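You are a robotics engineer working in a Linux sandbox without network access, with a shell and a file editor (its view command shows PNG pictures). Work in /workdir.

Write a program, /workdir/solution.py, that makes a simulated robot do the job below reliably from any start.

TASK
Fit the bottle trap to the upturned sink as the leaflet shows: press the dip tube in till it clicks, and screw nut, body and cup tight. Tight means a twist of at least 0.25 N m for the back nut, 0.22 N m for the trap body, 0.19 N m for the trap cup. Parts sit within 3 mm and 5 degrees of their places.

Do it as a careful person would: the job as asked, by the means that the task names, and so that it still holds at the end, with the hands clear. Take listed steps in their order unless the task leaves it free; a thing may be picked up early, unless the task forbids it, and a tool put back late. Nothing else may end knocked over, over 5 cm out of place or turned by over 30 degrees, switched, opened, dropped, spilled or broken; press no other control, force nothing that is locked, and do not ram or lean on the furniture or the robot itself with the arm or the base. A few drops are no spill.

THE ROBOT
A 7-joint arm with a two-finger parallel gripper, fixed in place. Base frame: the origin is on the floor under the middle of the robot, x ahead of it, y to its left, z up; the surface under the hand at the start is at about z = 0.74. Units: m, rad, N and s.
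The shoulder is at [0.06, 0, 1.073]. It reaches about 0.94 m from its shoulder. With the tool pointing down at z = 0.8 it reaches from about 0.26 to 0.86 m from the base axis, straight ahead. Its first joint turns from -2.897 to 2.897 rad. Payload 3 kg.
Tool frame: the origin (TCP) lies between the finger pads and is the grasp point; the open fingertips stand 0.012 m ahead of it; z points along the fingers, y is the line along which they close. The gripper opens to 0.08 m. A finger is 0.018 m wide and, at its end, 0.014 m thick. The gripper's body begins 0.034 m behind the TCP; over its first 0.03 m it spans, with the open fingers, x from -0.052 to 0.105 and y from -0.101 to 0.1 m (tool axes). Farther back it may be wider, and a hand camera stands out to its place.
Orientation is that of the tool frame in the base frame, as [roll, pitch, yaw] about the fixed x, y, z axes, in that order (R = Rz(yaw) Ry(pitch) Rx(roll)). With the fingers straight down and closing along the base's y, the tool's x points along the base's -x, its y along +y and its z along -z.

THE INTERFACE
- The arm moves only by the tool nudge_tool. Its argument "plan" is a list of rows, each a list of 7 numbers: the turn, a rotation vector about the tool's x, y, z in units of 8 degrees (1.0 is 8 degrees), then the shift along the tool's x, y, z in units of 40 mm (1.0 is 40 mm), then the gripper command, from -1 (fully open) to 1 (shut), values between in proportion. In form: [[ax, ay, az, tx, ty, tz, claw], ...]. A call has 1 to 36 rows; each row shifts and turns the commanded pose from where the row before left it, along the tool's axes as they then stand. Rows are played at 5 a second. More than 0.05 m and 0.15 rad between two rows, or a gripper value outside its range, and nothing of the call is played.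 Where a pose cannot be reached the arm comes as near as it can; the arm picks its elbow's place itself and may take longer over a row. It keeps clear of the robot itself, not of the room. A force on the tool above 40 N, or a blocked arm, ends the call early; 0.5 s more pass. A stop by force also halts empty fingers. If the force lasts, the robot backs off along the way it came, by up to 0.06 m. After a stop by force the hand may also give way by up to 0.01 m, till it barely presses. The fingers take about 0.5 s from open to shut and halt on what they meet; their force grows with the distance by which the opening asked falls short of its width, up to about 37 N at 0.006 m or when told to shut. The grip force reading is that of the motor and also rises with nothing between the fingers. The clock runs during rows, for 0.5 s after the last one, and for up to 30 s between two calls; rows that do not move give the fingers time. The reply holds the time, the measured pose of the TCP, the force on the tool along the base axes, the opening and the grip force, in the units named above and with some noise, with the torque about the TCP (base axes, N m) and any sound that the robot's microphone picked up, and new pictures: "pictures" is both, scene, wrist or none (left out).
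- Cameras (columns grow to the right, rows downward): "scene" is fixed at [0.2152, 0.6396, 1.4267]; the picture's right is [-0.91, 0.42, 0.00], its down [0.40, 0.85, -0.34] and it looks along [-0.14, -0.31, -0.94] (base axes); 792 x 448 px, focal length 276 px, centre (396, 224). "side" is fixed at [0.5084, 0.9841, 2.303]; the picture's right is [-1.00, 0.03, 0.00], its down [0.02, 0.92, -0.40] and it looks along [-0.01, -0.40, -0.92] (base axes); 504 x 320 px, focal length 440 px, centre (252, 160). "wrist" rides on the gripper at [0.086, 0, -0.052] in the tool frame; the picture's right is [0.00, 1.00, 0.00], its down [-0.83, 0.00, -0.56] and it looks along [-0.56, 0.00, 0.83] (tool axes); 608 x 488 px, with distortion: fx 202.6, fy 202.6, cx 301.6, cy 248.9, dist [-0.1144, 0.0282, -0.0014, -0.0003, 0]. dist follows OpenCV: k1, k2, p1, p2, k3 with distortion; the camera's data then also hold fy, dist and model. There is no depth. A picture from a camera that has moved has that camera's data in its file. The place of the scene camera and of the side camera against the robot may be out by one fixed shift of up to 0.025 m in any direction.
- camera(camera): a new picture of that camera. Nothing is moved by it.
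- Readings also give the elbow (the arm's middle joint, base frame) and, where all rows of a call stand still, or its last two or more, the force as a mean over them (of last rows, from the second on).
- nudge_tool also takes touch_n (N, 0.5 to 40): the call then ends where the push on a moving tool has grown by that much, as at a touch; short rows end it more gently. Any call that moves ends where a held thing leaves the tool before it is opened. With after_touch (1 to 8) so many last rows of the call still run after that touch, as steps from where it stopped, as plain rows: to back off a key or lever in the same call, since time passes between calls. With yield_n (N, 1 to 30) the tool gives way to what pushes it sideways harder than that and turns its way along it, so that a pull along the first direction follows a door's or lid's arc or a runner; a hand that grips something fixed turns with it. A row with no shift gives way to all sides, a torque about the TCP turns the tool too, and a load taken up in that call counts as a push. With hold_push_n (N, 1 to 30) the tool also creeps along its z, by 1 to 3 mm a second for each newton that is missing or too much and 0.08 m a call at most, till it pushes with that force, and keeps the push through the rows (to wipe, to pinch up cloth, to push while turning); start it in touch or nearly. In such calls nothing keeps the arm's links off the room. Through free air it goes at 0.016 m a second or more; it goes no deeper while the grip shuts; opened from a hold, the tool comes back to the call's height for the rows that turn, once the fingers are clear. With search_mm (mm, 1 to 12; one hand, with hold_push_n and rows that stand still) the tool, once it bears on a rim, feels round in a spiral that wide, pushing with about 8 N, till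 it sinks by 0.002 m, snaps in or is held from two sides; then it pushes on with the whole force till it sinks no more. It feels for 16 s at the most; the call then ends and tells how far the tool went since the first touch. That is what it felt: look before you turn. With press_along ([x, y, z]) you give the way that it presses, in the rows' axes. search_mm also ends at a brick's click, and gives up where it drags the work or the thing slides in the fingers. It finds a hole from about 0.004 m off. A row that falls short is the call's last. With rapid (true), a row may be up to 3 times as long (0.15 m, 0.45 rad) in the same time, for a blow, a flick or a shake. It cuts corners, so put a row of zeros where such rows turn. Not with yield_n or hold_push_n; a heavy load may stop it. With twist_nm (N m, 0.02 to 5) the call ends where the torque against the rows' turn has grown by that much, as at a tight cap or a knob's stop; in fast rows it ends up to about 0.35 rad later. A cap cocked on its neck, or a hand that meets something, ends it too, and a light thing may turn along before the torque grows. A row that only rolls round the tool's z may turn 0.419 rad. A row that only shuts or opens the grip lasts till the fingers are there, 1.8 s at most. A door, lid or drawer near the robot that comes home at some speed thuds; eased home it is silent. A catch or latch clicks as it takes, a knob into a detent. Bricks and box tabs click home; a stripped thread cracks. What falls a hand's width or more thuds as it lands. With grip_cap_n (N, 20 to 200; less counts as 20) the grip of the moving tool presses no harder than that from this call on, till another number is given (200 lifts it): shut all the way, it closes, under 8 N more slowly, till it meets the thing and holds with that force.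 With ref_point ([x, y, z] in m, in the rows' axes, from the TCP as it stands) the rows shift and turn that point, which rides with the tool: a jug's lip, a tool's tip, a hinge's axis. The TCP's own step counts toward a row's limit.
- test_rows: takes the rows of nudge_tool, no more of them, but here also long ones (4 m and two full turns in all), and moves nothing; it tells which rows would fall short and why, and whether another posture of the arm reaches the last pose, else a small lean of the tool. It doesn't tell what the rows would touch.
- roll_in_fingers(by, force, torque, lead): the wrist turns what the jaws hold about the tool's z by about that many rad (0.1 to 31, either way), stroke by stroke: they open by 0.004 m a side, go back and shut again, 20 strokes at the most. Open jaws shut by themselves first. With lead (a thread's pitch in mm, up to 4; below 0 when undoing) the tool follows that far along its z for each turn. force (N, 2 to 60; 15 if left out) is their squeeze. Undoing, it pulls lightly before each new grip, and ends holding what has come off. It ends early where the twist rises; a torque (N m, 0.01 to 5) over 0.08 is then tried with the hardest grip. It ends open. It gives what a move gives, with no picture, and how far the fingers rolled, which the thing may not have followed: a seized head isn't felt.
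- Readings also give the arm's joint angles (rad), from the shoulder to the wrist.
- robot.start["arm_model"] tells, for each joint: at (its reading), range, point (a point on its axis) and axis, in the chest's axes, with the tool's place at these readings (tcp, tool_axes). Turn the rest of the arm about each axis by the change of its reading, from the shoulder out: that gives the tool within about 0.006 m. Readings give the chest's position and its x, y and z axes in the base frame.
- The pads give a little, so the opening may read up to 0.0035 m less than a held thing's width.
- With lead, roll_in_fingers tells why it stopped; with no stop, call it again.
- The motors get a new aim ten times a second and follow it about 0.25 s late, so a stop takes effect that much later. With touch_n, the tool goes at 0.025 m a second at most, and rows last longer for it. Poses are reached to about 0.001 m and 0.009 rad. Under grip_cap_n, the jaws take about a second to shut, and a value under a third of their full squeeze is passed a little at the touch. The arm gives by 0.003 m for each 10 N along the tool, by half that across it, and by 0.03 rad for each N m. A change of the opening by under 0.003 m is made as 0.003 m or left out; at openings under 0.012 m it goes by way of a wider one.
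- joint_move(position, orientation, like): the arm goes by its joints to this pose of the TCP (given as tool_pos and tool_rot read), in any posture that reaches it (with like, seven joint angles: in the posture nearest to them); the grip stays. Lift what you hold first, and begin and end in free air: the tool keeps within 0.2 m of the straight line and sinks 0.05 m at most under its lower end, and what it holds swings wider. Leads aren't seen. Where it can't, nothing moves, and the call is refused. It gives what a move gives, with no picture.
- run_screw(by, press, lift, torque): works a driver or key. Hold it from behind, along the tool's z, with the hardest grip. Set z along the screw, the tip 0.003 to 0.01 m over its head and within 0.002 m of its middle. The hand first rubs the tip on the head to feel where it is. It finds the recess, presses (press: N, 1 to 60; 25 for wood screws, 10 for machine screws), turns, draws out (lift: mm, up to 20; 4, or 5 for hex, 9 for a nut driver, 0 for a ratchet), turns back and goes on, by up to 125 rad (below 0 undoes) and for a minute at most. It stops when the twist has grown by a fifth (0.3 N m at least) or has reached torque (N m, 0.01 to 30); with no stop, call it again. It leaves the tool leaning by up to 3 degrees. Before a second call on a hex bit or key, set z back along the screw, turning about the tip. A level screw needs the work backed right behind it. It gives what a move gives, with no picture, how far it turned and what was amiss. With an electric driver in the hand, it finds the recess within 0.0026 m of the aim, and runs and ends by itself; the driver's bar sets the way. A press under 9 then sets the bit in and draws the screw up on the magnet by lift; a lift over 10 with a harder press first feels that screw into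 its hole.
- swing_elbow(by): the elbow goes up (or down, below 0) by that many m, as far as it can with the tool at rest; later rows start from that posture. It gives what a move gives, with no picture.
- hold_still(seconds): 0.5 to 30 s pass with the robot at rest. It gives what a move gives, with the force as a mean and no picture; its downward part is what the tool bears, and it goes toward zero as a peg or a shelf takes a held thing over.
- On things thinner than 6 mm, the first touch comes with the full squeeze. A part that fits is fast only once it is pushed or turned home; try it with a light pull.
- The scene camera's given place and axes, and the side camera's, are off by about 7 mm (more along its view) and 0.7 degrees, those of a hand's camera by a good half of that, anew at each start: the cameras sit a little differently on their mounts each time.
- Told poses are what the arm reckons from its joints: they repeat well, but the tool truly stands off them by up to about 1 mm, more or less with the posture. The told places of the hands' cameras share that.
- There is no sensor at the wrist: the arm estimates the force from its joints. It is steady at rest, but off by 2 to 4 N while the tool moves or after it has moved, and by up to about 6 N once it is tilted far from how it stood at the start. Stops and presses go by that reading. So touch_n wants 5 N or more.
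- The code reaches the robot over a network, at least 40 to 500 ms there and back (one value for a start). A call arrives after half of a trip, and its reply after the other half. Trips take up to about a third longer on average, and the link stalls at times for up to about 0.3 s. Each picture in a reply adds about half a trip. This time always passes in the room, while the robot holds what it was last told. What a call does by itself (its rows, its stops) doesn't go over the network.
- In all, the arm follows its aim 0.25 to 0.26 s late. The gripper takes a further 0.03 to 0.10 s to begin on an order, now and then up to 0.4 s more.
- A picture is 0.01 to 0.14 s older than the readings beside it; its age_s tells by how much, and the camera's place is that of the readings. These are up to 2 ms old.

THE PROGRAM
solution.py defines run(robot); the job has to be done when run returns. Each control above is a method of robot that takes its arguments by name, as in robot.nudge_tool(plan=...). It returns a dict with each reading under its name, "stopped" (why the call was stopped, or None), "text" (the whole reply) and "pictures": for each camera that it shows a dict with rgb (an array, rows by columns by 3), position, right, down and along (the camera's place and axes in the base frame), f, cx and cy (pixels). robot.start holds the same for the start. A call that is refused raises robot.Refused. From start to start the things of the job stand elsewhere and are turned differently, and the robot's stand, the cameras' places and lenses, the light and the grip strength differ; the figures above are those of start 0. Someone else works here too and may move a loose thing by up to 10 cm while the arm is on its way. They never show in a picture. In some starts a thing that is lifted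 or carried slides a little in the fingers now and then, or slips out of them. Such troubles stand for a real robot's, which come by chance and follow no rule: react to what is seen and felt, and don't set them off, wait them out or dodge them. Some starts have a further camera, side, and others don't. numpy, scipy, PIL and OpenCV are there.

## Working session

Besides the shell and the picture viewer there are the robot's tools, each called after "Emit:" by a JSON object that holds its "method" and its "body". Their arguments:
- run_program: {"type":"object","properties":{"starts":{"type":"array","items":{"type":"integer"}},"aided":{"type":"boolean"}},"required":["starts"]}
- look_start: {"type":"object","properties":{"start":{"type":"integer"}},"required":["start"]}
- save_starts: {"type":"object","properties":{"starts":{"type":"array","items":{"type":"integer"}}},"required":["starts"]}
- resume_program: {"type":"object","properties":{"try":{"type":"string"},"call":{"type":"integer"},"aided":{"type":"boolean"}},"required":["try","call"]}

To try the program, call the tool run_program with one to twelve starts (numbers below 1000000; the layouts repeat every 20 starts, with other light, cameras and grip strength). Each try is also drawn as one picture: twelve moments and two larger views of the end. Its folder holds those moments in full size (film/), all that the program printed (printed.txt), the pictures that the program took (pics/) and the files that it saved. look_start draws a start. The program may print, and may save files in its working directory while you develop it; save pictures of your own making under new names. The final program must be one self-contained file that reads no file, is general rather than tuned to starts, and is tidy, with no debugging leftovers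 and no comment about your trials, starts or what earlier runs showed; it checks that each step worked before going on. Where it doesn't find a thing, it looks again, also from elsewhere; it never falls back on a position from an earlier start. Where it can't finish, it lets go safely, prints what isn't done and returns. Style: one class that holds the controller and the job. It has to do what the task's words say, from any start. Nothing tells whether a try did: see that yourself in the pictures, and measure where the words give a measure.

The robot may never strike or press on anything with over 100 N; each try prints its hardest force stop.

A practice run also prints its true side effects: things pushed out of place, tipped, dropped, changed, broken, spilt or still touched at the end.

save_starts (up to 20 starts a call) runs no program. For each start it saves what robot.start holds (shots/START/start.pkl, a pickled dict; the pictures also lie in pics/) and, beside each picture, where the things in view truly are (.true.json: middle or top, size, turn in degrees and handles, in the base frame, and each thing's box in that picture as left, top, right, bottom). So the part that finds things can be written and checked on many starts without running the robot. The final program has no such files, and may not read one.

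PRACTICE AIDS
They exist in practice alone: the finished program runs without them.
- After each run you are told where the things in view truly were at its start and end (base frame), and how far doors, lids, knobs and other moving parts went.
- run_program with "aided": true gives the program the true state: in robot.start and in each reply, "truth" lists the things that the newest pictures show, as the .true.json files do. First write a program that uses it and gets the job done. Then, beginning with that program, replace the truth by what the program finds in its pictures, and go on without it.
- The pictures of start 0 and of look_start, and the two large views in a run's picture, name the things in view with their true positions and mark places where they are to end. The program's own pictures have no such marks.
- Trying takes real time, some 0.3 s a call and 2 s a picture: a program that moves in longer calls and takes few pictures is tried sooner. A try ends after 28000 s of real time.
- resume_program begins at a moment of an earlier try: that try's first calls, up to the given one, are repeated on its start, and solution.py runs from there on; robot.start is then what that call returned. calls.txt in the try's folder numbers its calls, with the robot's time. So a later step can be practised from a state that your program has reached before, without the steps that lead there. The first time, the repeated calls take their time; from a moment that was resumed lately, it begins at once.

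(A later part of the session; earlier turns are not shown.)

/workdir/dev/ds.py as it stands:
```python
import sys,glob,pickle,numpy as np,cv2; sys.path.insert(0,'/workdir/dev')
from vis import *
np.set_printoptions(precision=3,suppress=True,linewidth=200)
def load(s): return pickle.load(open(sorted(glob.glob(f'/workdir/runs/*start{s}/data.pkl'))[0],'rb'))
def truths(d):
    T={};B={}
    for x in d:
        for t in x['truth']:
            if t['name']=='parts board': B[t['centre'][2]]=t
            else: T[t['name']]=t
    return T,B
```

```bash
cd /workdir; cat src/80_job.py src/90_run.py
```

```text
    # ------------------------------------------------------------------ the job

    def axis(self, height=0.0):
        """The point of the stack's axis at a height (mm) over the table."""
        return self.things['sink'][:3, 3] * [1, 1, 0] + (TABLE + height * MM) * Z

    def near_axis(self, name):
        return name in self.things and np.linalg.norm((self.centre(name) - self.axis())[:2]) < 0.04

    def track_stack(self, views):
        """Follows the sink, by the body on it where it is out of view; returns whether it was about where expected."""
        found = self.held != 'tube' and self.track_sink(views)
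        if not found and 'body' in self.done:
            old, hiders = self.things['body'], self.others('body', 'leaflet', *BOARDS)
            T = self.fit('body', old, views, SWIVELLING, hiders, (3, 2, 1.5, 1, 1))
            found = self.score('body', T, views, hiders, 0.1) > SURE['body']
            if found and np.linalg.norm((T - old)[:3, 3]) > 3 * MM:
                self.shift_sink(shifted(self.things['sink'], (T - old)[:3, 3]))
        if not found:
            self.locate_sink()
        return found

    def seen_on_stack(self, name):
        """Looks for a part on the stack and records its pose; returns whether it is there."""
        rim, _, home = HEIGHTS[name]
        target = home + min(2 * self.shapes[name].centre[2] / MM, 70)
        views = self.look_at(self.axis(target), 0.17, lean=0.2)
        if not self.track_stack(views):
            views = self.look_at(self.axis(target), 0.17, lean=0.2)
        yaws = {'nut': np.arange(4) * 15, 'body': np.arange(24) * 15}.get(name, [0])
        leans = {'seal': (12, 30, 48), 'washer': (12, 30, 48), 'nut': (15,), 'gasket': (12, 25)}.get(name, ())
        leans = [(X, 0)] + [(heading(k * np.pi / 6), lean * DEG) for lean in leans for k in range(12)]
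        guesses = [pose(self.axis(height) + 21 * MM * (1 - np.cos(lean)) * np.cross(hinge, Z),
                        turn(hinge * lean) @ turn(Z * yaw * DEG))
                   for yaw in yaws for hinge, lean in leans for height in np.arange(home, min(rim, home + 50) + 6, 8)
                   if lean < 20 * DEG or height > rim - 16]
        shifts = np.concatenate([level_grid(4 * MM, 2 * MM) + lift * MM * Z for lift in np.arange(-4, 4, 1.5)])
        hiders = self.others(name, 'leaflet', *BOARDS)
        poses = [self.fit(name, T, views, [3 * MM] * 3 + [0.1] * 3, hiders, (2, 1.5, 1, 1))
                 for T in self.sweep(name, views, guesses, shifts, hiders)[:5]]
        poses += [self.fit(name, pose(T[:3, 3], axes(Z, T[:3, 0])), views, (MM, MM, 2 * MM, 0.001, 0.001, 0.05), hiders,
                           (1.5, 1, 1)) for T in poses[:2]]
        merit, T = max(((self.merit(name, T, views, 0.15) + 0.03 * (tilt_of(T) < DEG), T) for T in poses),
                       key=lambda item: item[0])
        if merit > SURE[name]:
            self.things[name] = T
        return merit > SURE[name]

    def off_axis(self, name):
        """How far the middle of a part's own axis lies beside the stack's."""
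        return (place(self.things[name], self.shapes[name].centre * Z) - self.axis()) * (X + Y)

    def inspect(self, name):
        """Whether a part is seen at home; one that is neither fast nor on its way there counts as loose again."""
        seen = self.seen_on_stack(name)
        bottom, tilt = (self.things[name][2, 3] - TABLE) / MM, tilt_of(self.things[name]) / DEG
        started = seen and all(np.less((np.linalg.norm(self.off_axis(name)) / MM, tilt, bottom), STARTED[name]))
        if name in self.stacked:
            self.stacked.remove(name)
        if started or name in self.fast:
            self.stacked.append(name)
        return started and tilt < 11 and bottom < HEIGHTS[name][2] + 3.5

    def fitting_turn(self, name):
        """The turn about the axis at which the held part is best set on the stack."""
        options, unload = [], np.linalg.inv(self.load)
        for yaw in np.arange(18) * 20 * DEG:
            T = pose(self.axis(max(HEIGHTS[name][1], 112)), turn(Z * yaw)) @ unload
            room = self.room(T, self.span + 11 * MM)
            posture = self.posture(T) if room > -4 * MM else None
            if posture is not None:
                wanted = -2.4 if name in THREADED else 0
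                options.append((self.strain(posture) + 0.2 * abs(posture[6] - wanted) - 50 * min(room, 0.01), yaw))
        if not options:
            raise RuntimeError(f'the {name} cannot be brought to the sink as it is held')
        return turn(Z * min(options)[1])

    def hover(self, name):
        """Brings the held part just over the stack, true to its axis; returns its turn about that axis."""
        height, R = HEIGHTS[name][0], None
        for attempt in range(6):
            if R is None:
                R = self.fitting_turn(name)
                self.travel(*(pose(self.axis(level), R) @ np.linalg.inv(self.load)
                              for level in (height + 30, max(HEIGHTS[name][1], 112))))
            else:
                self.move(pose(self.axis(height + 9), R) @ np.linalg.inv(self.load), 8 * MM)
            view = self.picture()
            self.check_load(view)
            if not self.track_stack([view]):
                R = None
            elif np.linalg.norm(self.things[name][:3, 3] - self.axis(height + 9)) < 2 * MM + 0.5 * MM * attempt:
                return R
        raise RuntimeError(f'the {name} does not come to rest over the sink')

    def lower(self, height):
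        """Lets the held part down till it touches or its bottom is at a height (mm); returns the height reached."""
        def level():
            return ((self.tool @ self.load)[2, 3] - TABLE) / MM

        self.rise((height - level()) * MM, MM, touch_n=6)
        return level()

    def set_on(self, name):
        """Sets the held part on the stack, feeling round for the way where it lands on a rim."""
        rim, entered, _ = HEIGHTS[name]
        through = rim - 8 if name == 'washer' else min(entered + 10, (rim + entered) / 2)
        R, unload, height = self.hover(name), np.linalg.inv(self.load), rim
        for aside in PROBES * (1.4 if name == 'tube' else 1):
            self.move(pose(self.axis(height + (6 if name == 'seal' else 3)) + aside, R) @ unload, 3 * MM)
            height = self.lower(entered - 0.5 * (name in LAID_ON) - 3 * (name in THREADED))
            if name in LAID_ON or height < through:
                break
            self.rise(3.5 * MM)
        else:
            if name == 'tube':
                self.chamfers[0] = min(self.chamfers[0], 1) - 0.6
            self.rise((rim + 15 - height) * MM, 5 * MM)
            raise RuntimeError(f'the {name} does not find its way')
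        self.stacked.append(name)
        if name in THREADED and self.tool[2, 2] < -np.cos(2 * DEG):
            self.held = None
            return
        self.rise(0.7 * MM)
        self.release()
        self.withdraw()

    def stand_over(self, height, opening, facing):
        """Brings the tool upright over the stack, its fingertips at a height (mm), true to the axis."""
        self.grip(opening)
        for _ in range(3):
            self.travel(pose(self.axis(height + 12), self.downward(facing)))
            if self.track_stack([self.picture()]):
                break
        self.move(pose(self.axis(height + 12), self.downward(facing)))

    def square_to(self, way):
        """The bearing for the camera, away from the robot, at which the fingers close along a given way."""
        outward = bearing(self.axis())
        return outward + (bearing(way) - outward) % np.pi - np.pi / 2

    def comb(self, name):
        """Strokes a ring that hangs on the tail down with the fingertips, first nudging its high side off the rim."""
        rim, high = HEIGHTS[name][0], -heading(bearing(self.things[name][:3, 2]))
        facing = self.square_to(high)
        if tilt_of(self.things[name]) > 20 * DEG:
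            self.stand_over(rim + 24, 0, facing)
            for height, way, pace in ((rim + 36, -12, 10), (rim + 14, -12, 2), (rim + 14, 7, 1.5), (rim + 30, 7, 8)):
                self.move(pose(self.axis(height) + way * MM * high, self.downward(facing)), pace * MM, touch_n=7)
        self.stand_over(rim + 18, 47 * MM, facing)
        self.rise(self.axis(HEIGHTS[name][2] + 20)[2] - self.tool[2, 3], 1.5 * MM, touch_n=7)
        self.rise(self.axis(160)[2] - self.tool[2, 3], 8 * MM)
        return self.inspect(name)

    def press(self, name, opening):
        """Presses a part with the fingertips, harder and harder till it clicks; returns its bottom's height (mm)."""
        length = 2 * self.shapes[name].centre[2]
        self.stand_over((place(self.things[name], length * Z)[2] - TABLE) / MM + 10, opening, bearing(self.axis()))
        self.rise(-20 * MM, MM, touch_n=6)
        self.sounds = ''
        for force in (5, 9, 13, 18, 23, 27, 30, 30):
            self.push(force)
            bottom = (self.tool[2, 3] - 12 * MM - length - TABLE) / MM
            if self.clicked() if name == 'tube' else force > 20 and bottom < HEIGHTS[name][2] + 1.5:
                break
        self.push(*range(force - 8, 4, -8), 2)
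        self.rise(0.03, 8 * MM)
        return bottom

    def clicked(self):
        return 'snap' in self.sounds or 'click' in self.sounds

    def seat_gasket(self):
        """Nudges the gasket into the middle of the bore and presses it in; returns whether it is home."""
        rim, _, home = HEIGHTS['gasket']
        for _ in range(3):
            if np.linalg.norm(self.off_axis('gasket')) < 1.1 * MM and tilt_of(self.things['gasket']) < 6 * DEG:
                break
            self.stand_over(rim + 22, 64 * MM, self.square_to(self.off_axis('gasket')))
            self.rise(-20.5 * MM, MM, touch_n=6)
            self.grip(38 * MM)
            self.grip(56 * MM)
            self.rise(0.03, 8 * MM)
            self.inspect('gasket')
        return 'gasket' in self.stacked and abs(self.press('gasket', 24 * MM) - home) < 1.5 and self.inspect('gasket')

    def resists_pull(self):
        """Tries the tube with a light pull."""
        self.grip(44 * MM)
        fast = not self.move(pose(self.axis(HEIGHTS['tube'][2] + 94), self.aim[:3, :3]), 1.5 * MM, touch_n=8)
        if fast:
            self.grip(0)
            fast = self.rise(8 * MM, 0.5 * MM, touch_n=6)
            self.grip(44 * MM)
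        self.rise(0.03, 8 * MM)
        return fast

    def seat_tube(self):
        """Presses the tube in; returns whether it is fast. One that goes down but does not hold is the wrong way up."""
        home = HEIGHTS['tube'][2]
        if self.press('tube', 12 * MM) < home + 3.5 and (self.clicked() or self.resists_pull()):
            self.things['tube'] = pose(self.axis(home))
            return True
        self.fast.discard('tube')
        if self.inspect('tube'):
            self.stacked.remove('tube')
            self.chamfers = [-np.inf, 0]
        return False

    def regrip(self, name):
        """Takes a threaded part anew from above, with the wrist wound back."""
        width, _, (low,) = GRIPS[name]
        if self.load is None:
            top = (self.things[name][2, 3] - TABLE + 2 * self.shapes[name].centre[2]) / MM
            self.stand_over(max(top, 134) + 10, (width + 18) * MM, bearing(self.axis()) + 2.6)
        else:
            self.things[name] = self.tool @ self.load
            self.grip((width + 18) * MM)
        T, angle = self.things[name], -2.6 - self.joints[6]
        if name == 'nut':
            angle += (bearing(T[:3, :3].T @ self.tool[:3, 1]) - angle + np.pi / 6) % (np.pi / 3) - np.pi / 6
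        self.roll(angle, 0.4)
        bottom = max((T[2, 3] - TABLE) / MM, HEIGHTS[name][2])
        over_collar = 1.2 * (name != 'cup')
        goal = pose(self.axis(bottom + low + 12 + over_collar), axes(-Z, self.aim[:3, 0]))
        if self.move(goal, 3 * MM, **{'touch_n': 8} if self.load is None else {}):
            raise RuntimeError(f'the fingers met the {name}')
        self.grip(0)
        if abs(self.reading['opening'] / MM - width) > 2.5:
            raise RuntimeError(f'the fingers do not sit well on the {name}')
        self.load = np.linalg.inv(self.tool) @ T

    def tighten(self, name):
        """Turns on in small steps, pressing the sink down; returns whether the twist is well over what is asked."""
        twists, tight = [0.2], False
        while not tight and len(twists) < 40 and (len(twists) < 8 or np.mean(twists[-6:]) > 0.13):
            if self.joints[6] > 1.9:
                self.push(2)
                self.regrip(name)
            self.play([(Z * (0.015 if twists[-1] > 0.25 else 0.03), np.zeros(3))] + [STILL] * 3, hold_push_n=16)
            twists.append(self.reading['ft_torque'][2])
            tight = twists[-1] > 0.7 or min(twists[-2:]) > 0.52 or len(twists) > 12 and min(twists[-12:]) > 0.36
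        self.push(2)
        return tight

    def screw(self, name):
        """Screws a part down stroke by stroke; returns whether it came tight."""
        tight, heights = False, []
        while not tight and len(heights) < 14:
            if heights or self.load is None or self.joints[6] > 0:
                self.regrip(name)
            if not heights:
                self.push(4, 8)
            stopped = self.roll(min(STROKE, 1.75 - self.joints[6]), 0.128, 2, hold_push_n=14, twist_nm=0.38)
            if not stopped:
                self.push(2)
            heights.append(((self.tool @ self.load)[2, 3] - TABLE) / MM)
            stuck = len(heights) > 3 and heights[-4] - heights[-1] < 1.2
            if heights[-1] < HEIGHTS[name][2] + 2.5 and (stopped or stuck):
                tight = self.tighten(name)
            elif stuck:
                break
            elif stopped:
                self.roll(-0.8, 0.128)
        self.things[name], self.load = self.tool @ self.load, None
        self.grip((GRIPS[name][0] + 18) * MM)
        self.rise(0.04, 8 * MM)
        return tight

    def attempt(self, name):
        """Takes a part on from wherever it is; returns whether it is then fitted."""
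        at_home = (name in self.stacked or self.near_axis(name)) and self.inspect(name)
        if name not in self.stacked:
            self.fetch(name)
            self.set_on(name)
            at_home = name in ('seal', 'washer', 'gasket') and self.inspect(name)
        if name not in self.stacked:
            return False
        if name in ('seal', 'washer'):
            return at_home or self.comb(name)
        if name not in THREADED:
            return self.seat_gasket() if name == 'gasket' else self.seat_tube()
        was_fast = name in self.fast
        if not self.screw(name):
            return False
        self.fast.add(name)
        return self.inspect(name) or was_fast

    def install(self, name):
        """Fits one part, trying again where something goes wrong; after a knock or a vain search all is found anew."""
        searches, lost = 0, False
        for _ in range(14):
            setbacks = searches + self.knocks
            try:
                if lost:
                    self.locate_sink()
                    self.spot_parts()
                    lost = False
                if self.attempt(name):
                    return
            except self.troubles as trouble:
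                print(f'{name}: {trouble}')
                searches += isinstance(trouble, LookupError)
                self.let_go()
            lost = lost or searches + self.knocks > setbacks
            if searches > 2 or self.knocks > 3:
                break
        raise RuntimeError(f'the {name} could not be fitted')

    def let_go(self):
        """Puts down what the hand holds, opens it and lifts it clear."""
        if self.held and self.reading['opening'] > self.opening + 2 * MM:
            try:
                self.put_down()
            except self.troubles as trouble:
                print(f'putting down: {trouble}')
        if self.held:
            T = self.tool @ self.load
            self.things[self.held] = self.resting(self.held, T[:3, :3], place(T, self.shapes[self.held].centre))
            self.chamfers = [None, None]
        self.held = self.load = None
        try:
            self.grip(max(self.reading['opening'], self.span) + 14 * MM)
            self.rise(0.04, 8 * MM)
        except self.troubles as trouble:
            print(f'letting go: {trouble}')

    def run(self):
        try:
            self.survey()
            for name in PARTS:
                self.install(name)
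                self.done.append(name)
                print(f'{name}: fitted')
            self.rise(0.06)
        except Exception as trouble:
            print(f'Stopped: {trouble}. Not done: {", ".join(name for name in PARTS if name not in self.done)}.')
            self.let_go()


def run(robot):
    TrapFitter(robot).run()
```

```bash
cd /workdir; cat dev/harness.py; cat dev/off.py; ls runs/065_start118 | head -100 | tr '\n' ' '
```

```text
# ---------------------------------------------------------------- development harness
import pickle, time, traceback, os, sys
np.set_printoptions(precision=1, suppress=True, linewidth=220)
RESUME = None
STOP_AFTER = None
NAMES={'sink':'upturned steel sink','seal':'rubber seal','washer':'plastic washer','nut':'back nut','gasket':'stepped gasket','body':'trap body','tube':'dip tube','cup':'trap cup','leaflet':'leaflet'}
LOG = open('log.txt', 'w', buffering=1)
class Done(BaseException): pass
class Spy(TrapFitter):
    ncall = 0; depth = 0; truth = {}; nimg = 0; last_views = (); npic = 0
    def log(self, *a): print(f'[{self.ncall} {self.reading["clock"]:.0f}s]', '  ' * self.depth, *a, file=LOG)
    def call(self, control, aim, **k):
        try:
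            return super().call(control, aim, **k)
        except self.robot.Refused as e:
            self.log('REFUSED', control, e); raise
        finally:
            self.ncall += 1; r = self.reading
            if r.get('truth') and k.get('pictures'): self.truth = {t['name']: t for t in r['truth']}
            opts = {a: b for a, b in k.items() if a not in ('plan', 'position', 'orientation', 'like')}
            if control == 'joint_move' and r['stopped']: opts['like'] = np.round(k['like'], 2).tolist()
            extra = [l for l in r['text'].split('\n') if l.split(':')[0] not in ('clock','tool_pos','tool_rot','wrist_force','ft_torque','opening','grip_force','joint angles','elbow','chest position','chest axes','mean force','stops so far',"joints allow a turn about the tool's z of")]
            self.log('.', control[:5], len(k.get('plan', '')), opts or '', 'p', np.array(r['tool_pos']) * 1000, 'e', (self.tool - self.aim)[:3, 3] * 1000, 'F', np.array(r['wrist_force']), 'tz %.2f' % r['ft_torque'][2], 'op %.1f' % (r['opening'] * 1000), 'q', ' '.join('%.2f' % x for x in r['joint angles']), (lambda g: 'ARMROOM %.0f' % (g * 1000) if g < 0.012 else '')(self.arm_room(self.joints[None])), ' | '.join(extra)[:260] if not k.get('pictures') else (r['stopped'] or ''), r.get('heard') or '')
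    def develop(self, picture):
        v = super().develop(picture); v.rgb = picture['rgb']; self.npic += 1; v.n = self.npic; self.last_views = (list(self.last_views) + [v])[-3:]
        pickle.dump(dict(call=self.ncall, pic={k: x for k, x in picture.items() if k != 'rgb'}, reading={k: x for k, x in self.reading.items() if k != 'pictures'},
                         state={k: x for k, x in vars(self).items() if k in ('things', 'load', 'held', 'mount', 'told_mount', 'stacked', 'done')}), open(f'm{v.n:03d}.pkl', 'wb'))
        cv2.imwrite(f'v{v.n:03d}.jpg', v.rgb[::-1, ::-1, ::-1], [cv2.IMWRITE_JPEG_QUALITY, 85])
        return v
    def err(self, name):
        t = self.truth.get(NAMES[name])
        if name not in self.things: return 'unknown'
        s = f'{name} at {self.centre(name) * 1000} tilt {tilt_of(self.things[name]) / DEG:.1f}'
        return s + (f' err {(self.centre(name) - t["centre"]) * 1000} true tilt {t.get("tilt")}' if t else '')
    def draw(self, tag, name, views, shape=None):
        ims = []
        if name not in self.things: return
        for v in views:
            T = self.things[name]; c = np.round(self.project(v, self.centre(name))); half, scale = 110, 2
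            im = cv2.getRectSubPix(v.rgb[:, :, ::-1].copy(), (2 * half + 1, 2 * half + 1), (float(c[0]), float(c[1])))
            im = (255 * (cv2.resize(im, None, fx=scale, fy=scale, interpolation=cv2.INTER_CUBIC) / 255.) ** 0.75).astype('uint8')
            for n, sh, col in ((name, shape or name, (0, 255, 0)), ('sink', 'sink', (255, 0, 255))):
                p, t, o, _ = self.contour(v, sh, self.things[n], self.others(n, 'leaflet', *BOARDS))
                for q in (self.project(v, p) - c + half + 0.5) * scale - 0.5: cv2.circle(im, (int(q[0] * 16), int(q[1] * 16)), 12, col, -1, cv2.LINE_AA, 4)
            im = im[::-1, ::-1].copy(); cv2.putText(im, f'{self.ncall} {tag} {name} v{v.n}', (4, 16), 0, 0.55, (0, 255, 255), 1); ims.append(im)
        for im in ims:
            self.nimg += 1; cv2.imwrite(f'o{self.nimg:03d}_{tag}_{name}.jpg', im, [cv2.IMWRITE_JPEG_QUALITY, 90])
    def save(self, tag):
        keep = {k: v for k, v in vars(self).items() if k not in ('robot', 'troubles', 'shapes', 'reading', 'last_views') and not callable(v)}
        pickle.dump(keep, open(f's_{tag}_{self.ncall}.pkl', 'wb'))
def brief(x):
    if isinstance(x, np.ndarray): return str(x[:3, 3] * 1000) if x.shape == (4, 4) else str(x * 1000) if x.shape == (3,) else 'arr'
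    if isinstance(x, SimpleNamespace): return f'plan(cost {x.cost:.1f} slant {np.arccos(np.clip(-x.grasp[2,2],-1,1))/DEG:.0f} h {x.grasp[2,3]*1000:.0f} op {x.opening*1000:.0f} skew {x.skew/DEG:.0f})' if hasattr(x, 'cost') else 'view'
    if isinstance(x, (list, tuple)): return '[' + ','.join(brief(y) for y in x[:4]) + ']'
    return f'{x:.3f}' if isinstance(x, float) else str(x)
def spy(method, after=None, quiet=False):
    inner = getattr(TrapFitter, method)
    def outer(self, *a, **k):
        if method == 'install': self.save(a[0])
        if not quiet: self.log('>', method, *map(brief, a))
        self.depth += 1; t0 = time.time(); r = None
        try:
            r = inner(self, *a, **k); return r
        except Exception as e:
            r = 'RAISED ' + repr(e)
            if not isinstance(e, (RuntimeError, self.robot.Refused)) and type(e) is not LookupError: self.log(traceback.format_exc())
            raise
        finally:
            self.depth -= 1
            try: note = after(self, *a) if after else ''
            except Exception as e: note = repr(e)
            self.log('<', method, *(map(brief, a[:1]) if quiet else ()), '=', brief(r), note or '', '(%.0fs)' % (time.time() - t0))
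            if method == 'install' and a[0] == STOP_AFTER: raise Done
    setattr(Spy, method, outer)
def a_survey(f):
    return '\n   '.join([''] + [f.err(n) for n in ('sink',) + PARTS] + [f'mount {(f.mount - f.told_mount)[:3, 3] * 1000}'])
def a_loose(f, name, *a): f.draw('loose', name, f.last_views[-2:]); return f.err(name)
def a_stack(f, name): f.draw('stack', name, f.last_views[-2:]); return f.err(name) + ' ' + f.err('sink')
def a_load(f, view, *a):
    n = f.held; f.draw('load', n, [view], f'held {n}' if f'held {n}' in f.shapes else n)
    return f'{f.err(n)} load {f.load[:3, 3] * 1000} axis {f.load[:3, 2] * 100}'
for m in ('install', 'fetch', 'look_closely', 'locate_sink', 'pick', 'put_down', 'hover', 'set_on', 'comb', 'press', 'screw', 'regrip', 'tighten', 'let_go', 'measure_chamfer', 'resists_pull', 'inspect', 'stand_over', 'drag', 'seat_gasket', 'seat_tube', 'spot_parts'):
    if hasattr(TrapFitter, m): spy(m)
spy('survey', a_survey); spy('locate', a_loose); spy('seen_on_stack', a_stack); spy('check_load', a_load, True)
spy('track_stack', lambda f, v: f.err('sink') + ' axis %s' % (f.axis() * 1000), True)
for m in ('plan_grasp', 'lower', 'chamfer', 'match', 'plan_rest'): spy(m, None, True)
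def restore(robot, path):
    f = Spy.__new__(Spy); vars(f).update(pickle.load(open(path, 'rb'))); f.robot, f.reading, f.shapes = robot, robot.start, build_shapes()
    f.depth = 0; f.aim = f.tool; f.troubles = (RuntimeError, ValueError, LookupError, robot.Refused); vars(f).setdefault('tried', []); vars(f).setdefault('fast', set()); vars(f).setdefault('knocks', 0); vars(f).setdefault('dead_ends', [])
    if 'overview' in vars(f):
        keep = f.things; f.things = {k: T for k, T in keep.items() if k not in PARTS}; f.spot_table(f.overview); f.things = keep; del f.overview
    return f
def run(robot):
    t0 = time.time()
    if RESUME:
        f = restore(robot, RESUME); f.survey = lambda: None; inner = f.install
        f.install = lambda name: None if name in f.done else inner(name)
    else:
        f = Spy(robot)
    try: f.run()
    except Done: pass
    print('calls', f.ncall, 'pics', f.npic, 'clock', f.reading['clock'], 'real %.0f' % (time.time() - t0))
import sys,glob,pickle,time; sys.path.insert(0,'/workdir/dev')
from ds import load,truths,grid
exec(''.join(open(f).read() for f in sorted(glob.glob('/workdir/src/[1-8]*.py'))))
np.set_printoptions(precision=2,suppress=True,linewidth=200)
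NAMES={'sink':'upturned steel sink','seal':'rubber seal','washer':'plastic washer','nut':'back nut','gasket':'stepped gasket','body':'trap body','tube':'dip tube','cup':'trap cup','leaflet':'leaflet'}
_sh=build_shapes(); build_shapes=lambda:_sh
def camera_pose(p): return pose(p['position'],axes(p['along'],np.array(p['right'])))
def setup(s):
    d=load(s); st=pickle.load(open(f'/workdir/shots/{s%20}/start.pkl','rb'))
    f=TrapFitter(SimpleNamespace(Refused=OSError,start=st))
    Ms=[np.linalg.inv(pose(x['p'],x['R']))@camera_pose(x['pic']) for x in d]
    f.told_mount=pose(np.median([m[:3,3] for m in Ms],0),turn(np.median([turn_of(m[:3,:3]) for m in Ms],0))); f.mount=f.told_mount.copy()
    V={}
    for x in d:
        v=f.develop(x['pic']); v.tool=pose(x['p'],x['R']); v.rgb=x['pic']['rgb']; v.truth={t['name']:t for t in x['truth']}; V.setdefault(x['tag'],[]).append(v)
    return f,V,d
def overlay(f,v,name,T,half=60,scale=3,hiders=(),gamma=0.75,draw=True):
    c=f.project(v,place(T,f.shapes[name].centre)); c=np.round(c)
    im=cv2.getRectSubPix(v.rgb[:,:,::-1].copy(),(2*half+1,2*half+1),(float(c[0]),float(c[1])))
    im=(255*(cv2.resize(im,None,fx=scale,fy=scale,interpolation=cv2.INTER_CUBIC)/255.)**gamma).astype('uint8')
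    p,t,o,_=f.contour(v,name,T,hiders)
    for q,oo in zip((f.project(v,p)-c+half+0.5)*scale-0.5,o):
        if draw: cv2.circle(im,(int(q[0]*16),int(q[1]*16)),14,(0,255,0) if oo else (0,255,255),-1,cv2.LINE_AA,4)
    return im[::-1,::-1].copy()
def replay(run,n):
    """The controller's state and view at picture n of a run."""
    d=glob.glob(f'/workdir/runs/{run:03d}_*')[0] if isinstance(run,int) else '/workdir/runs/'+run
    m=pickle.load(open(f'{d}/m{n:03d}.pkl','rb')); s=int(d.split('start')[-1])
    f=TrapFitter(SimpleNamespace(Refused=OSError,start=pickle.load(open(f'/workdir/shots/{s%20}/start.pkl','rb'))))
    vars(f).update(m['state']); f.reading=m['reading']; f.opening=0 if f.held else f.reading['opening']; f.span=GRIPS[f.held][0]*MM if f.held else None
    rgb=cv2.imread(f'{d}/v{n:03d}.jpg')[::-1,::-1,::-1].copy()
    ps=sorted(glob.glob(f'{d}/pics/*_wrist.png'),key=lambda p:int(p.split('/')[-1].split('_')[0])); first=int(sorted(glob.glob(f'{d}/m???.pkl'))[0][-7:-4])
    for p in ps[n-first:n-first+2]:
        exact=cv2.imread(p)[:,:,::-1].copy()
        if np.abs(exact.astype(int)-rgb).mean()<3.5: rgb=exact; break
    else: print('jpeg only',n)
    v=f.develop({**m['pic'],'rgb':rgb}); v.rgb=rgb; v.n=n; v.call=m['call']
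    v.truth={t['name']:t for t in m['reading'].get('truth',[])}
    return f,v
def full(f,v,items,scale=2,gamma=0.75):
    im=(255*(cv2.resize(v.rgb[:,:,::-1].copy(),None,fx=scale,fy=scale,interpolation=cv2.INTER_CUBIC)/255.)**gamma).astype('uint8')
    for name,T,col in items:
        p,t,o,_=f.contour(v,name,T,f.others(name,'leaflet',*BOARDS))
        for q in (f.project(v,p)+0.5)*scale-0.5: cv2.circle(im,(int(q[0]*16),int(q[1]*16)),14,col,-1,cv2.LINE_AA,4)
    return im[::-1,::-1].copy()
def crop(f,v,point,items,half=70,scale=5,gamma=0.75):
    c=np.round(f.project(v,point))
    im=cv2.getRectSubPix(v.rgb[:,:,::-1].copy(),(2*half+1,2*half+1),(float(c[0]),float(c[1])))
    im=(255*(cv2.resize(im,None,fx=scale,fy=scale,interpolation=cv2.INTER_CUBIC)/255.)**gamma).astype('uint8')
    for name,T,col in items:
        p,t,o,_=f.contour(v,name,T,f.others(name,'leaflet',*BOARDS))
        for q in (f.project(v,p)-c+half+0.5)*scale-0.5: cv2.circle(im,(int(q[0]*16),int(q[1]*16)),20,col,-1,cv2.LINE_AA,4)
    return im[::-1,::-1].copy()
def with_table(run,n=None):
    """State after the survey (or at picture n), with the table's outline."""
    views=[replay(run,k)[1] for k in (2,3,4)]
    if n is None:
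        n=next(k for k in range(10,30) if 'seal' in pickle.load(open(f'/workdir/runs/{run}/m{k:03d}.pkl','rb'))['state']['things'])
    f,v=replay(run,n); keep=f.things; f.things={k:T for k,T in keep.items() if k not in PARTS}; f.spot_table(views); f.things=keep; f.aim=f.tool
    return f,v
calls.txt film film.png log.txt m001.pkl m002.pkl m003.pkl m004.pkl m005.pkl m006.pkl m007.pkl m008.pkl m009.pkl m010.pkl m011.pkl m012.pkl m013.pkl m014.pkl m015.pkl m016.pkl m017.pkl m018.pkl m019.pkl m020.pkl m021.pkl m022.pkl m023.pkl m024.pkl m025.pkl m026.pkl m027.pkl m028.pkl m029.pkl m030.pkl m031.pkl m032.pkl m033.pkl m034.pkl m035.pkl m036.pkl m037.pkl m038.pkl m039.pkl m040.pkl m041.pkl m042.pkl m043.pkl m044.pkl m045.pkl m046.pkl m047.pkl m048.pkl m049.pkl m050.pkl m051.pkl m052.pkl m053.pkl m054.pkl m055.pkl m056.pkl m057.pkl m058.pkl m059.pkl m060.pkl m061.pkl m062.pkl m063.pkl m064.pkl m065.pkl m066.pkl m067.pkl m068.pkl m069.pkl m070.pkl m071.pkl m072.pkl m073.pkl m074.pkl m075.pkl m076.pkl m077.pkl m078.pkl m079.pkl m080.pkl m081.pkl m082.pkl m083.pkl m084.pkl m085.pkl m086.pkl m087.pkl m088.pkl m089.pkl m090.pkl m091.pkl o001_loose_seal.jpg o002_loose_seal.jpg o003_load_seal.jpg o004_load_seal.jpg o005_load_seal.jpg 
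```

```bash
cd /workdir; awk '/> install tube/,/< install tube/' runs/065_start118/log.txt | cut -c1-220 | grep -v '^ *$' | head -120
```

```text
[329 753s]  > install tube
[329 753s]    > fetch tube
[329 753s]      > locate tube
[329 753s]        > look_closely tube [645.7 264.4 765. ]
[330 758s]          . joint 0  p [640.3 267.3 893.1] e [ 0.6 -0.6 -0.6] F [-2.5 -0.6  0.1] tz 0.09 op 63.4 q 0.53 0.46 -0.09 1.93 -0.04 0.68 0.79   
[331 760s]          . nudge 1 {'pictures': 'wrist'} p [639.6 267.9 893.7] e [-0.1 -0.   0. ] F [-2.2  0.   0. ] tz 0.06 op 63.4 q 0.53 0.46 -0.09 1.94 -0.05 0.67 0.80   
[332 763s]          . joint 0  p [641.4 259.1 893.9] e [0.2 0.1 0.2] F [-2.5 -0.8  0.3] tz 0.06 op 63.4 q 0.36 0.45 0.05 1.95 0.06 0.67 -0.73   
[333 764s]          . nudge 1 {'pictures': 'wrist'} p [641.5 259.1 894. ] e [0.3 0.1 0.3] F [-2.2 -0.4  0. ] tz 0.06 op 63.4 q 0.36 0.45 0.05 1.95 0.06 0.67 -0.73   
[333 764s]          < match tube = [0.612,[631.9 311.5 763. ]]  (1s)
[333 764s]        < look_closely = [0.593,[632.  311.3 763.1]]  (7s)
[333 764s]      < locate = None tube at [649.9 265.7 764.6] tilt 90.0 (7s)
[333 764s]      < plan_grasp tube = plan(cost 2.1 slant 73 h 88 op 42 skew 0)  (2s)
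[333 764s]      < plan_grasp tube = plan(cost 3.3 slant 73 h 90 op 35 skew 0)  (0s)
[333 764s]      > pick tube plan(cost 2.1 slant 73 h 88 op 42 skew 0)
[334 768s]        . nudge 1  p [641.5 259.1 894. ] e [0.3 0.1 0.3] F [-2.3 -0.4  0.1] tz 0.05 op 42.2 q 0.36 0.45 0.05 1.95 0.06 0.67 -0.73   
[335 770s]        . joint 0  p [639.1 314.5 830.9] e [ 0.1 -0.1 -0.2] F [-2.6 -0.5 -0.7] tz 0.17 op 42.2 q 0.57 0.78 -0.02 1.50 -0.27 1.13 -1.27   
[336 771s]        . joint 0  p [638.8 314.9 801.1] e [-0.2  0.3 -0. ] F [-2.7 -0.9  0. ] tz 0.15 op 42.2 q 0.57 0.84 -0.01 1.49 -0.28 1.09 -1.25   
[337 772s]        . nudge 1 {'pictures': 'wrist'} p [638.7 314.8 801.2] e [-0.3  0.2  0.1] F [-2.6 -0.8  0.3] tz 0.16 op 42.2 q 0.57 0.84 -0.01 1.49 -0.27 1.09 -1.25   
[338 775s]        . nudge 11 {'touch_n': 8} p [638.2 303.4 771.3] e [ 0.4 -0.1  0.1] F [-2.   0.3  0.2] tz 0.15 op 42.2 q 0.56 0.87 -0.02 1.51 -0.28 1.03 -1.25   
[339 777s]        . nudge 5 {'touch_n': 8} p [638.  301.8 767.5] e [ 0.5 -0.3  0. ] F [-2.8  0.7 -0.3] tz 0.21 op 42.2 q 0.56 0.88 -0.02 1.51 -0.29 1.03 -1.25   
[340 778s]        . nudge 1  p [638.  301.8 767.6] e [ 0.5 -0.3  0.1] F [-2.6  0.6 -0.6] tz 0.20 op 24.0 q 0.56 0.88 -0.02 1.51 -0.29 1.02 -1.25   
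[341 780s]        . nudge 6  p [637.5 302.1 808. ] e [ 0.  -0.1  0.6] F [-2.8 -0.5 -1. ] tz 0.03 op 24.0 q 0.55 0.80 -0.01 1.54 -0.28 1.08 -1.26   
[342 781s]        . nudge 1 {'pictures': 'wrist'} p [637.5 302.1 807.6] e [ 0.  -0.1  0.2] F [-2.9 -0.5 -1. ] tz 0.03 op 24.0 q 0.55 0.80 -0.01 1.54 -0.28 1.08 -1.26   
[342 781s]        < check_load view = None tube at [650.8 266.3 804.5] tilt 90.0 load [82.5 -0.2 28.5] axis [-95.6   0.3 -29.2] (0s)
[342 781s]      < pick = None  (11s)
[342 781s]      > measure_chamfer
[343 783s]        . nudge 2  p [637.3 302.1 837.5] e [-0.2  0.  -0.1] F [-1.6 -0.3 -1.2] tz 0.04 op 24.0 q 0.55 0.75 -0.01 1.55 -0.28 1.12 -1.27   
[344 786s]        . joint 0  p [559.7 328.  863.3] e [0.2 0.2 0.4] F [-2.8 -0.5 -1.3] tz 0.12 op 24.0 q 0.36 0.43 0.22 2.10 -0.12 0.56 -3.00   
[345 787s]        . nudge 1 {'pictures': 'wrist'} p [559.7 327.9 863.1] e [0.2 0.1 0.2] F [-2.8 -0.4 -1.4] tz 0.12 op 24.0 q 0.36 0.43 0.22 2.10 -0.12 0.55 -2.99   
[345 787s]        < check_load view = None tube at [591.3 346.  851.4] tilt 77.0 load [82.4 -0.3 28.5] axis [-95.6   0.6 -29.2] (0s)
[345 787s]        < chamfer view = -0.025  (0s)
[345 787s]      < measure_chamfer = -0.025  (7s)
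[345 787s]      > put_down
[345 787s]        < plan_rest = [[249.2 651.5 767.6],0]  (0s)
[346 790s]        . nudge 3  p [559.5 327.6 948. ] e [-0.2 -0.3  0.4] F [-1.5 -1.2 -1. ] tz 0.12 op 24.0 q 0.32 0.27 0.27 2.08 -0.07 0.73 -3.03   
[347 794s]        . joint 0  p [248.7 652.  947.2] e [-0.5  0.5 -0.4] F [-1.8 -0.8 -1. ] tz 0.01 op 24.0 q 1.28 0.71 0.06 1.30 -0.14 1.42 -0.33   
[348 796s]        . joint 0  p [249.  651.6 872.6] e [-0.2  0.1 -0. ] F [-3.3  0.2 -0.6] tz 0.07 op 24.0 q 1.31 0.79 0.01 1.35 -0.12 1.27 -0.33   
[349 797s]        . joint 0  p [249.3 652.1 797.5] e [ 0.1  0.6 -0.1] F [-1.9  1.5  0.4] tz 0.31 op 24.0 q 1.31 0.92 0.01 1.34 -0.13 1.16 -0.31   
[350 798s]        . nudge 1 {'pictures': 'wrist'} p [249.3 651.9 797.5] e [ 0.1  0.4 -0.1] F [-1.9  1.2  0.6] tz 0.27 op 24.0 q 1.31 0.92 0.01 1.34 -0.13 1.16 -0.31   
[350 798s]        < check_load view = None tube at [254.1 614.2 794.3] tilt 90.0 load [-11.5  -0.4  -0.1] axis [95.6  0.7 29.2] (0s)
[351 799s]        . nudge 1  p [248.1 651.9 793. ] e [-0.6  0.6  0.4] F [-1.4  0.1  0.2] tz 0.15 op 24.0 q 1.31 0.92 0.02 1.34 -0.14 1.16 -0.32   
[352 801s]        . nudge 7 {'touch_n': 7} p [248.9 651.3 772.4] e [ 0.1  0.  -0.3] F [-2.1  1.1  1.1] tz 0.18 op 24.0 q 1.30 0.96 0.02 1.33 -0.14 1.13 -0.31   
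[353 804s]        . nudge 10 {'touch_n': 6} p [248.5 651.4 768.5] e [-0.2  0.2  0. ] F [-1.9  0.5  0.9] tz 0.06 op 23.8 q 1.30 0.97 0.02 1.32 -0.14 1.13 -0.31  stopped in row 9: the force on the tool changed by as much a
[354 805s]        . nudge 1  p [248.7 651.4 769.5] e [-0.   0.2 -0. ] F [-1.6  0.8  0.7] tz 0.02 op 23.8 q 1.30 0.97 0.02 1.33 -0.14 1.13 -0.31   
[355 806s]        . nudge 1  p [248.7 651.4 769.5] e [-0.   0.2 -0. ] F [-1.5  0.7  0.8] tz 0.04 op 37.0 q 1.30 0.97 0.02 1.33 -0.14 1.13 -0.31   
[356 808s]        . nudge 5  p [247.2 661.1 803.7] e [-0.2 -0.6 -0.3] F [-1.6 -2.7 -0.8] tz 0.08 op 37.0 q 1.31 0.94 0.02 1.29 -0.14 1.20 -0.32   
[356 808s]      < put_down = None  (19s)
[356 808s]      > locate tube
[356 808s]        > look_closely tube [253.9 613.8 766.3]
[357 809s]          . nudge 1  p [247.1 660.6 833.1] e [-0.1 -0.5 -0.6] F [-1.2  0.3 -2.2] tz -0.02 op 37.0 q 1.30 0.89 0.03 1.30 -0.14 1.24 -0.32   
[358 811s]          . joint 0  p [254.4 607.2 895.2] e [-0.1  0.4  0.2] F [-1.7 -0.7  0.2] tz 0.02 op 37.0 q 1.17 0.45 0.08 1.95 0.04 0.66 -0.67   
[359 812s]          . nudge 1 {'pictures': 'wrist'} p [254.7 607.2 894.9] e [ 0.2  0.4 -0.1] F [-1.4 -0.9  0.2] tz 0.02 op 37.0 q 1.17 0.46 0.08 1.95 0.04 0.66 -0.67   
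[360 816s]          . joint 0  p [246.5 612.1 895.4] e [-0.6  0.1  0.4] F [-1.5  0.5  0.1] tz 0.05 op 37.0 q 1.33 0.46 -0.04 1.92 -0.09 0.69 0.88   
[361 816s]          . nudge 1 {'pictures': 'wrist'} p [246.6 612.1 895.4] e [-0.5  0.1  0.4] F [-1.6  0.3  0.1] tz 0.06 op 37.0 q 1.32 0.46 -0.04 1.92 -0.09 0.69 0.87   
[361 816s]          < match tube = [0.554,[248.6 662.9 763. ]]  (1s)
[361 816s]        < look_closely = [0.549,[248.5 662.9 763.1]]  (5s)
[361 816s]      < locate = None tube at [254.9 614.3 764.6] tilt 90.0 (5s)
[361 816s]      < plan_grasp tube = plan(cost 4.5 slant 63 h 92 op 42 skew 0)  (2s)
[361 816s]      > pick tube plan(cost 4.5 slant 63 h 92 op 42 skew 0)
[362 821s]        . nudge 1  p [246.6 612.1 895.4] e [-0.5  0.1  0.4] F [-1.6  0.4 -0.1] tz 0.06 op 41.9 q 1.32 0.46 -0.04 1.92 -0.09 0.69 0.87   
[363 824s]        . joint 0  p [263.2 554.8 834. ] e [ 0.5 -0.4 -0.3] F [-1.3 -0.5  1.7] tz 0.15 op 41.9 q 1.03 0.48 0.27 2.21 1.05 0.09 1.65   
[364 825s]        . joint 0  p [262.3 555.3 804.7] e [-0.4  0.1  0.4] F [-2.6 -1.6  1. ] tz 0.02 op 41.9 q 1.10 0.55 0.21 2.15 1.26 0.09 1.45   
[365 826s]        . nudge 1 {'pictures': 'wrist'} p [262.2 555.2 804.8] e [-0.5  0.   0.5] F [-2.7 -1.5  1.2] tz 0.01 op 41.9 q 1.10 0.55 0.21 2.15 1.26 0.09 1.46   
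[366 829s]        . nudge 11 {'touch_n': 8} p [261.1 568.9 775.7] e [ 0.1 -0.5 -0.1] F [-1.1 -0.9  3. ] tz 0.16 op 41.9 q 1.09 0.65 0.24 2.06 1.30 0.06 1.40   
[367 831s]        . nudge 5 {'touch_n': 8} p [260.6 570.9 772.3] e [-0.2 -0.3  0.1] F [-0.8 -0.7  1. ] tz 0.16 op 41.9 q 1.09 0.67 0.24 2.05 1.30 0.05 1.40   
[368 832s]        . nudge 1  p [260.6 570.9 772.3] e [-0.2 -0.3  0.1] F [-0.9 -0.9  0.8] tz 0.15 op 23.0 q 1.09 0.67 0.24 2.05 1.30 0.05 1.40   
[369 834s]        . nudge 6  p [260.3 571.2 812.3] e [-0.5 -0.   0.1] F [-1.   0.   0.5] tz 0.04 op 23.0 q 1.16 0.55 0.15 2.12 1.18 0.12 1.56   
[370 835s]        . nudge 1 {'pictures': 'wrist'} p [260.5 571.1 812. ] e [-0.3 -0.1 -0.2] F [-0.8 -0.2  0.3] tz 0.05 op 23.0 q 1.16 0.55 0.16 2.12 1.18 0.12 1.56   
[370 835s]        < check_load view = None tube at [254.8 613.9 804.1] tilt 90.0 load [78.6  1.1 48.9] axis [-89.1  -2.2 -45.4] (0s)
[370 835s]      < pick = None  (11s)
[370 835s]      > measure_chamfer
[371 838s]        . joint 0  p [440.5 533.4 881.5] e [-0.2 -0.1  0. ] F [-2.8  0.3 -1.1] tz 0.16 op 23.0 q 1.01 0.57 -0.09 1.75 0.18 0.87 1.34   
[372 839s]        . nudge 1 {'pictures': 'wrist'} p [440.5 533.4 881.4] e [-0.2 -0.1 -0.1] F [-2.   0.1 -1.6] tz 0.22 op 23.0 q 1.01 0.57 -0.09 1.75 0.18 0.87 1.34   
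[372 839s]        < check_load view = None tube at [407.7 551.2 858.2] tilt 68.4 load [78.6  1.1 48.9] axis [-89.1  -2.1 -45.4] (0s)
[372 839s]        < chamfer view = 1.355  (0s)
[372 839s]      < measure_chamfer = 1.355  (5s)
[372 839s]    < fetch = None  (70s)
[372 839s]    > set_on tube
[372 839s]      > hover tube
[373 842s]        . nudge 4  p [ 440.4  533.4 1002.1] e [-0.1 -0.   0.7] F [-1.4  0.6 -1.5] tz 0.06 op 23.0 q 1.01 0.41 -0.09 1.67 0.14 1.11 1.38   
[374 848s]        . joint 0  p [ 374.8  387.8 1114.4] e [ 0.1 -0.1  0.2] F [-3.1 -0.6  2.1] tz -0.14 op 23.2 q 0.60 0.09 -0.07 2.01 0.92 1.70 -2.29   
[375 850s]        . joint 0  p [ 375.   387.7 1079.4] e [ 0.3 -0.2  0.2] F [-2.5 -0.1  2.7] tz -0.01 op 23.2 q 0.60 0.13 -0.06 2.05 0.92 1.66 -2.34   
[376 850s]        . nudge 1 {'pictures': 'wrist'} p [ 374.8  387.8 1079.2] e [ 0.1 -0.1 -0. ] F [-2.4 -0.2  2.2] tz 0.03 op 23.2 q 0.60 0.13 -0.06 2.05 0.92 1.66 -2.34   
[376 850s]        < check_load view = None tube at [ 367.8  392.8 1037.5] tilt 1.0 load [76.9  1.9 48.9] axis [-89.   -3.8 -45.4] (0s)
[376 850s]        < track_stack [view] = True sink at [368.4 392.7 807. ] tilt 0.0 axis [368.4 392.7 740. ] (0s)
[377 852s]        . nudge 3  p [ 374.9  386.8 1056.4] e [-0.2 -0.2 -0.3] F [-3.   0.2  2.3] tz -0.02 op 23.2 q 0.50 0.16 0.05 2.06 0.91 1.62 -2.39   
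[378 853s]        . nudge 1 {'pictures': 'wrist'} p [ 374.8  386.9 1056.7] e [-0.3 -0.1 -0. ] F [-3.1  0.3  2.2] tz 0.00 op 23.2 q 0.50 0.15 0.04 2.06 0.91 1.62 -2.39   
[378 853s]        < check_load view = None tube at [ 368.   392.5 1015.1] tilt 0.4 load [76.7  2.1 48.9] axis [-89.   -4.1 -45.4] (0s)
[378 853s]        < track_stack [view] = True sink at [368.4 392.7 807. ] tilt 0.0 axis [368.4 392.7 740. ] (0s)
[378 853s]      < hover = arr  (19s)
[379 855s]      . nudge 3  p [ 375.1  386.7 1050.3] e [ 0.  -0.3 -0.2] F [-2.2  0.1  2.3] tz -0.01 op 23.2 q 0.50 0.16 0.05 2.07 0.91 1.60 -2.40   
[380 863s]        . nudge 36 {'touch_n': 6} p [ 374.7  386.9 1014.9] e [-0.4 -0.   0.2] F [-2.4 -1.   2. ] tz -0.03 op 23.2 q 0.50 0.21 0.05 2.09 0.91 1.55 -2.46   
[381 868s]        . nudge 35 {'touch_n': 6} p [374.9 387.2 998. ] e [-0.2  0.2  0. ] F [-1.3 -0.3  2.7] tz 0.09 op 23.2 q 0.50 0.24 0.06 2.10 0.91 1.53 -2.48  stopped in row 20: the force on the tool changed by as much a
[381 868s]      < lower 149.000 = 167.387  (13s)
[382 869s]      . nudge 1  p [ 375.   386.9 1001.4] e [-0.1 -0.  -0.1] F [-1.8 -0.6  1.3] tz 0.10 op 23.2 q 0.50 0.24 0.06 2.10 0.91 1.53 -2.48   
[383 870s]      . nudge 1  p [ 376.6  386.4 1001.4] e [ 0.3 -0.5  0.5] F [-1.7 -0.8  1.2] tz 0.04 op 23.2 q 0.50 0.24 0.06 2.09 0.91 1.54 -2.48   
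[384 872s]        . nudge 22 {'touch_n': 6} p [376.5 386.4 997.9] e [ 0.2 -0.5 -0. ] F [-2.4 -1.1  2.8] tz -0.21 op 23.2 q 0.50 0.25 0.06 2.09 0.91 1.53 -2.48  stopped in row 7: the force on the tool changed by as much a
[384 872s]      < lower 149.000 = 167.287  (3s)
[385 873s]      . nudge 1  p [ 376.3  386.7 1001.2] e [ 0.  -0.2 -0.2] F [-1.6 -0.6  1.8] tz -0.17 op 23.2 q 0.50 0.24 0.06 2.09 0.91 1.53 -2.48   
[386 874s]      . nudge 1  p [ 375.7  388.2 1000.9] e [-0.   0.2  0. ] F [-1.8 -0.6  1.8] tz -0.18 op 23.2 q 0.50 0.24 0.06 2.09 0.91 1.53 -2.48   
[387 876s]        . nudge 22 {'touch_n': 6} p [376.2 388.  997.9] e [ 0.5 -0.  -0. ] F [-1.3  0.   3.5] tz 0.02 op 23.2 q 0.50 0.25 0.06 2.09 0.91 1.53 -2.48  stopped in row 6: the force on the tool changed by as much as
[387 876s]      < lower 149.000 = 167.288  (3s)
[388 877s]      . nudge 1  p [ 375.3  387.8 1001.9] e [-0.4 -0.2  0.5] F [-1.9 -1.4  2.5] tz 0.04 op 23.2 q 0.50 0.24 0.06 2.09 0.91 1.53 -2.48   
[389 878s]      . nudge 1  p [ 374.1  388.4 1000.7] e [-0.4  0.4 -0.2] F [-2.6 -1.9  2.4] tz -0.09 op 23.2 q 0.50 0.24 0.06 2.10 0.91 1.53 -2.48   
[390 880s]        . nudge 22 {'touch_n': 6} p [374.5 388.1 998. ] e [ 0.   0.1 -0. ] F [-2.9 -0.9  4.4] tz -0.07 op 23.2 q 0.50 0.24 0.07 2.10 0.91 1.53 -2.48  stopped in row 6: the force on the tool changed by as much a
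[390 880s]      < lower 149.000 = 167.386  (3s)
[391 881s]      . nudge 1  p [ 374.4  388.3 1001. ] e [-0.1  0.3 -0.5] F [-1.5 -0.7  2.7] tz -0.01 op 23.2 q 0.50 0.24 0.07 2.10 0.91 1.53 -2.48   
[392 882s]      . nudge 1  p [ 373.7  386.9 1001.1] e [-0.1  0.   0.1] F [-1.5 -0.7  2.9] tz -0.01 op 23.2 q 0.50 0.23 0.07 2.10 0.91 1.53 -2.48   
[393 884s]        . nudge 22 {'touch_n': 6} p [373.8 386.9 998.1] e [-0.  0.  0.] F [-1.1 -0.6  3.5] tz -0.03 op 23.2 q 0.50 0.24 0.07 2.10 0.91 1.53 -2.48  stopped in row 6: the force on the tool changed by as much as w
[393 884s]      < lower 149.000 = 167.503  (3s)
[394 885s]      . nudge 1  p [ 373.4  386.7 1001.4] e [-0.4 -0.1 -0.2] F [-1.  -0.5  2. ] tz -0.05 op 23.2 q 0.50 0.23 0.07 2.10 0.91 1.53 -2.48   
[395 886s]      . nudge 1  p [ 373.9  385.6 1001.4] e [-0.5 -0.2  0.3] F [-1.3 -0.6  2.2] tz -0.06 op 23.2 q 0.49 0.23 0.07 2.10 0.91 1.53 -2.48   
[396 888s]        . nudge 22 {'touch_n': 6} p [374.2 385.7 998.2] e [-0.2 -0.1  0. ] F [-2.7  0.5  3.7] tz 0.07 op 23.2 q 0.49 0.24 0.07 2.10 0.91 1.53 -2.48  stopped in row 6: the force on the tool changed by as much as
[396 888s]      < lower 149.000 = 167.586  (3s)
[397 889s]      . nudge 1  p [ 374.3  385.8 1001.3] e [-0.1  0.  -0.4] F [-2.6  0.1  2.6] tz -0.08 op 23.2 q 0.49 0.23 0.07 2.10 0.91 1.53 -2.48   
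[398 890s]      . nudge 1  p [ 375.1  386.1 1001.1] e [-0.6  0.3 -0. ] F [-3.2  0.1  2.4] tz -0.11 op 23.2 q 0.49 0.24 0.07 2.10 0.91 1.53 -2.48   
[399 892s]        . nudge 22 {'touch_n': 6} p [375.6 385.9 997.7] e [-0.1  0.1  0. ] F [-3.  -0.6  2.8] tz -0.06 op 23.0 q 0.49 0.24 0.07 2.10 0.91 1.53 -2.48  stopped in row 7: the force on the tool changed by as much a
[399 892s]      < lower 149.000 = 167.095  (3s)
[400 893s]      . nudge 1  p [ 375.5  385.9 1001. ] e [-0.2  0.1 -0.2] F [-2.7 -1.3  1.5] tz -0.21 op 23.0 q 0.49 0.24 0.07 2.10 0.91 1.54 -2.48   
[401 894s]      . nudge 1  p [ 377.7  386.6 1001.2] e [ 0.1 -0.3  0.5] F [-1.8 -1.3  1.6] tz -0.01 op 23.0 q 0.49 0.24 0.07 2.09 0.91 1.54 -2.48   
```

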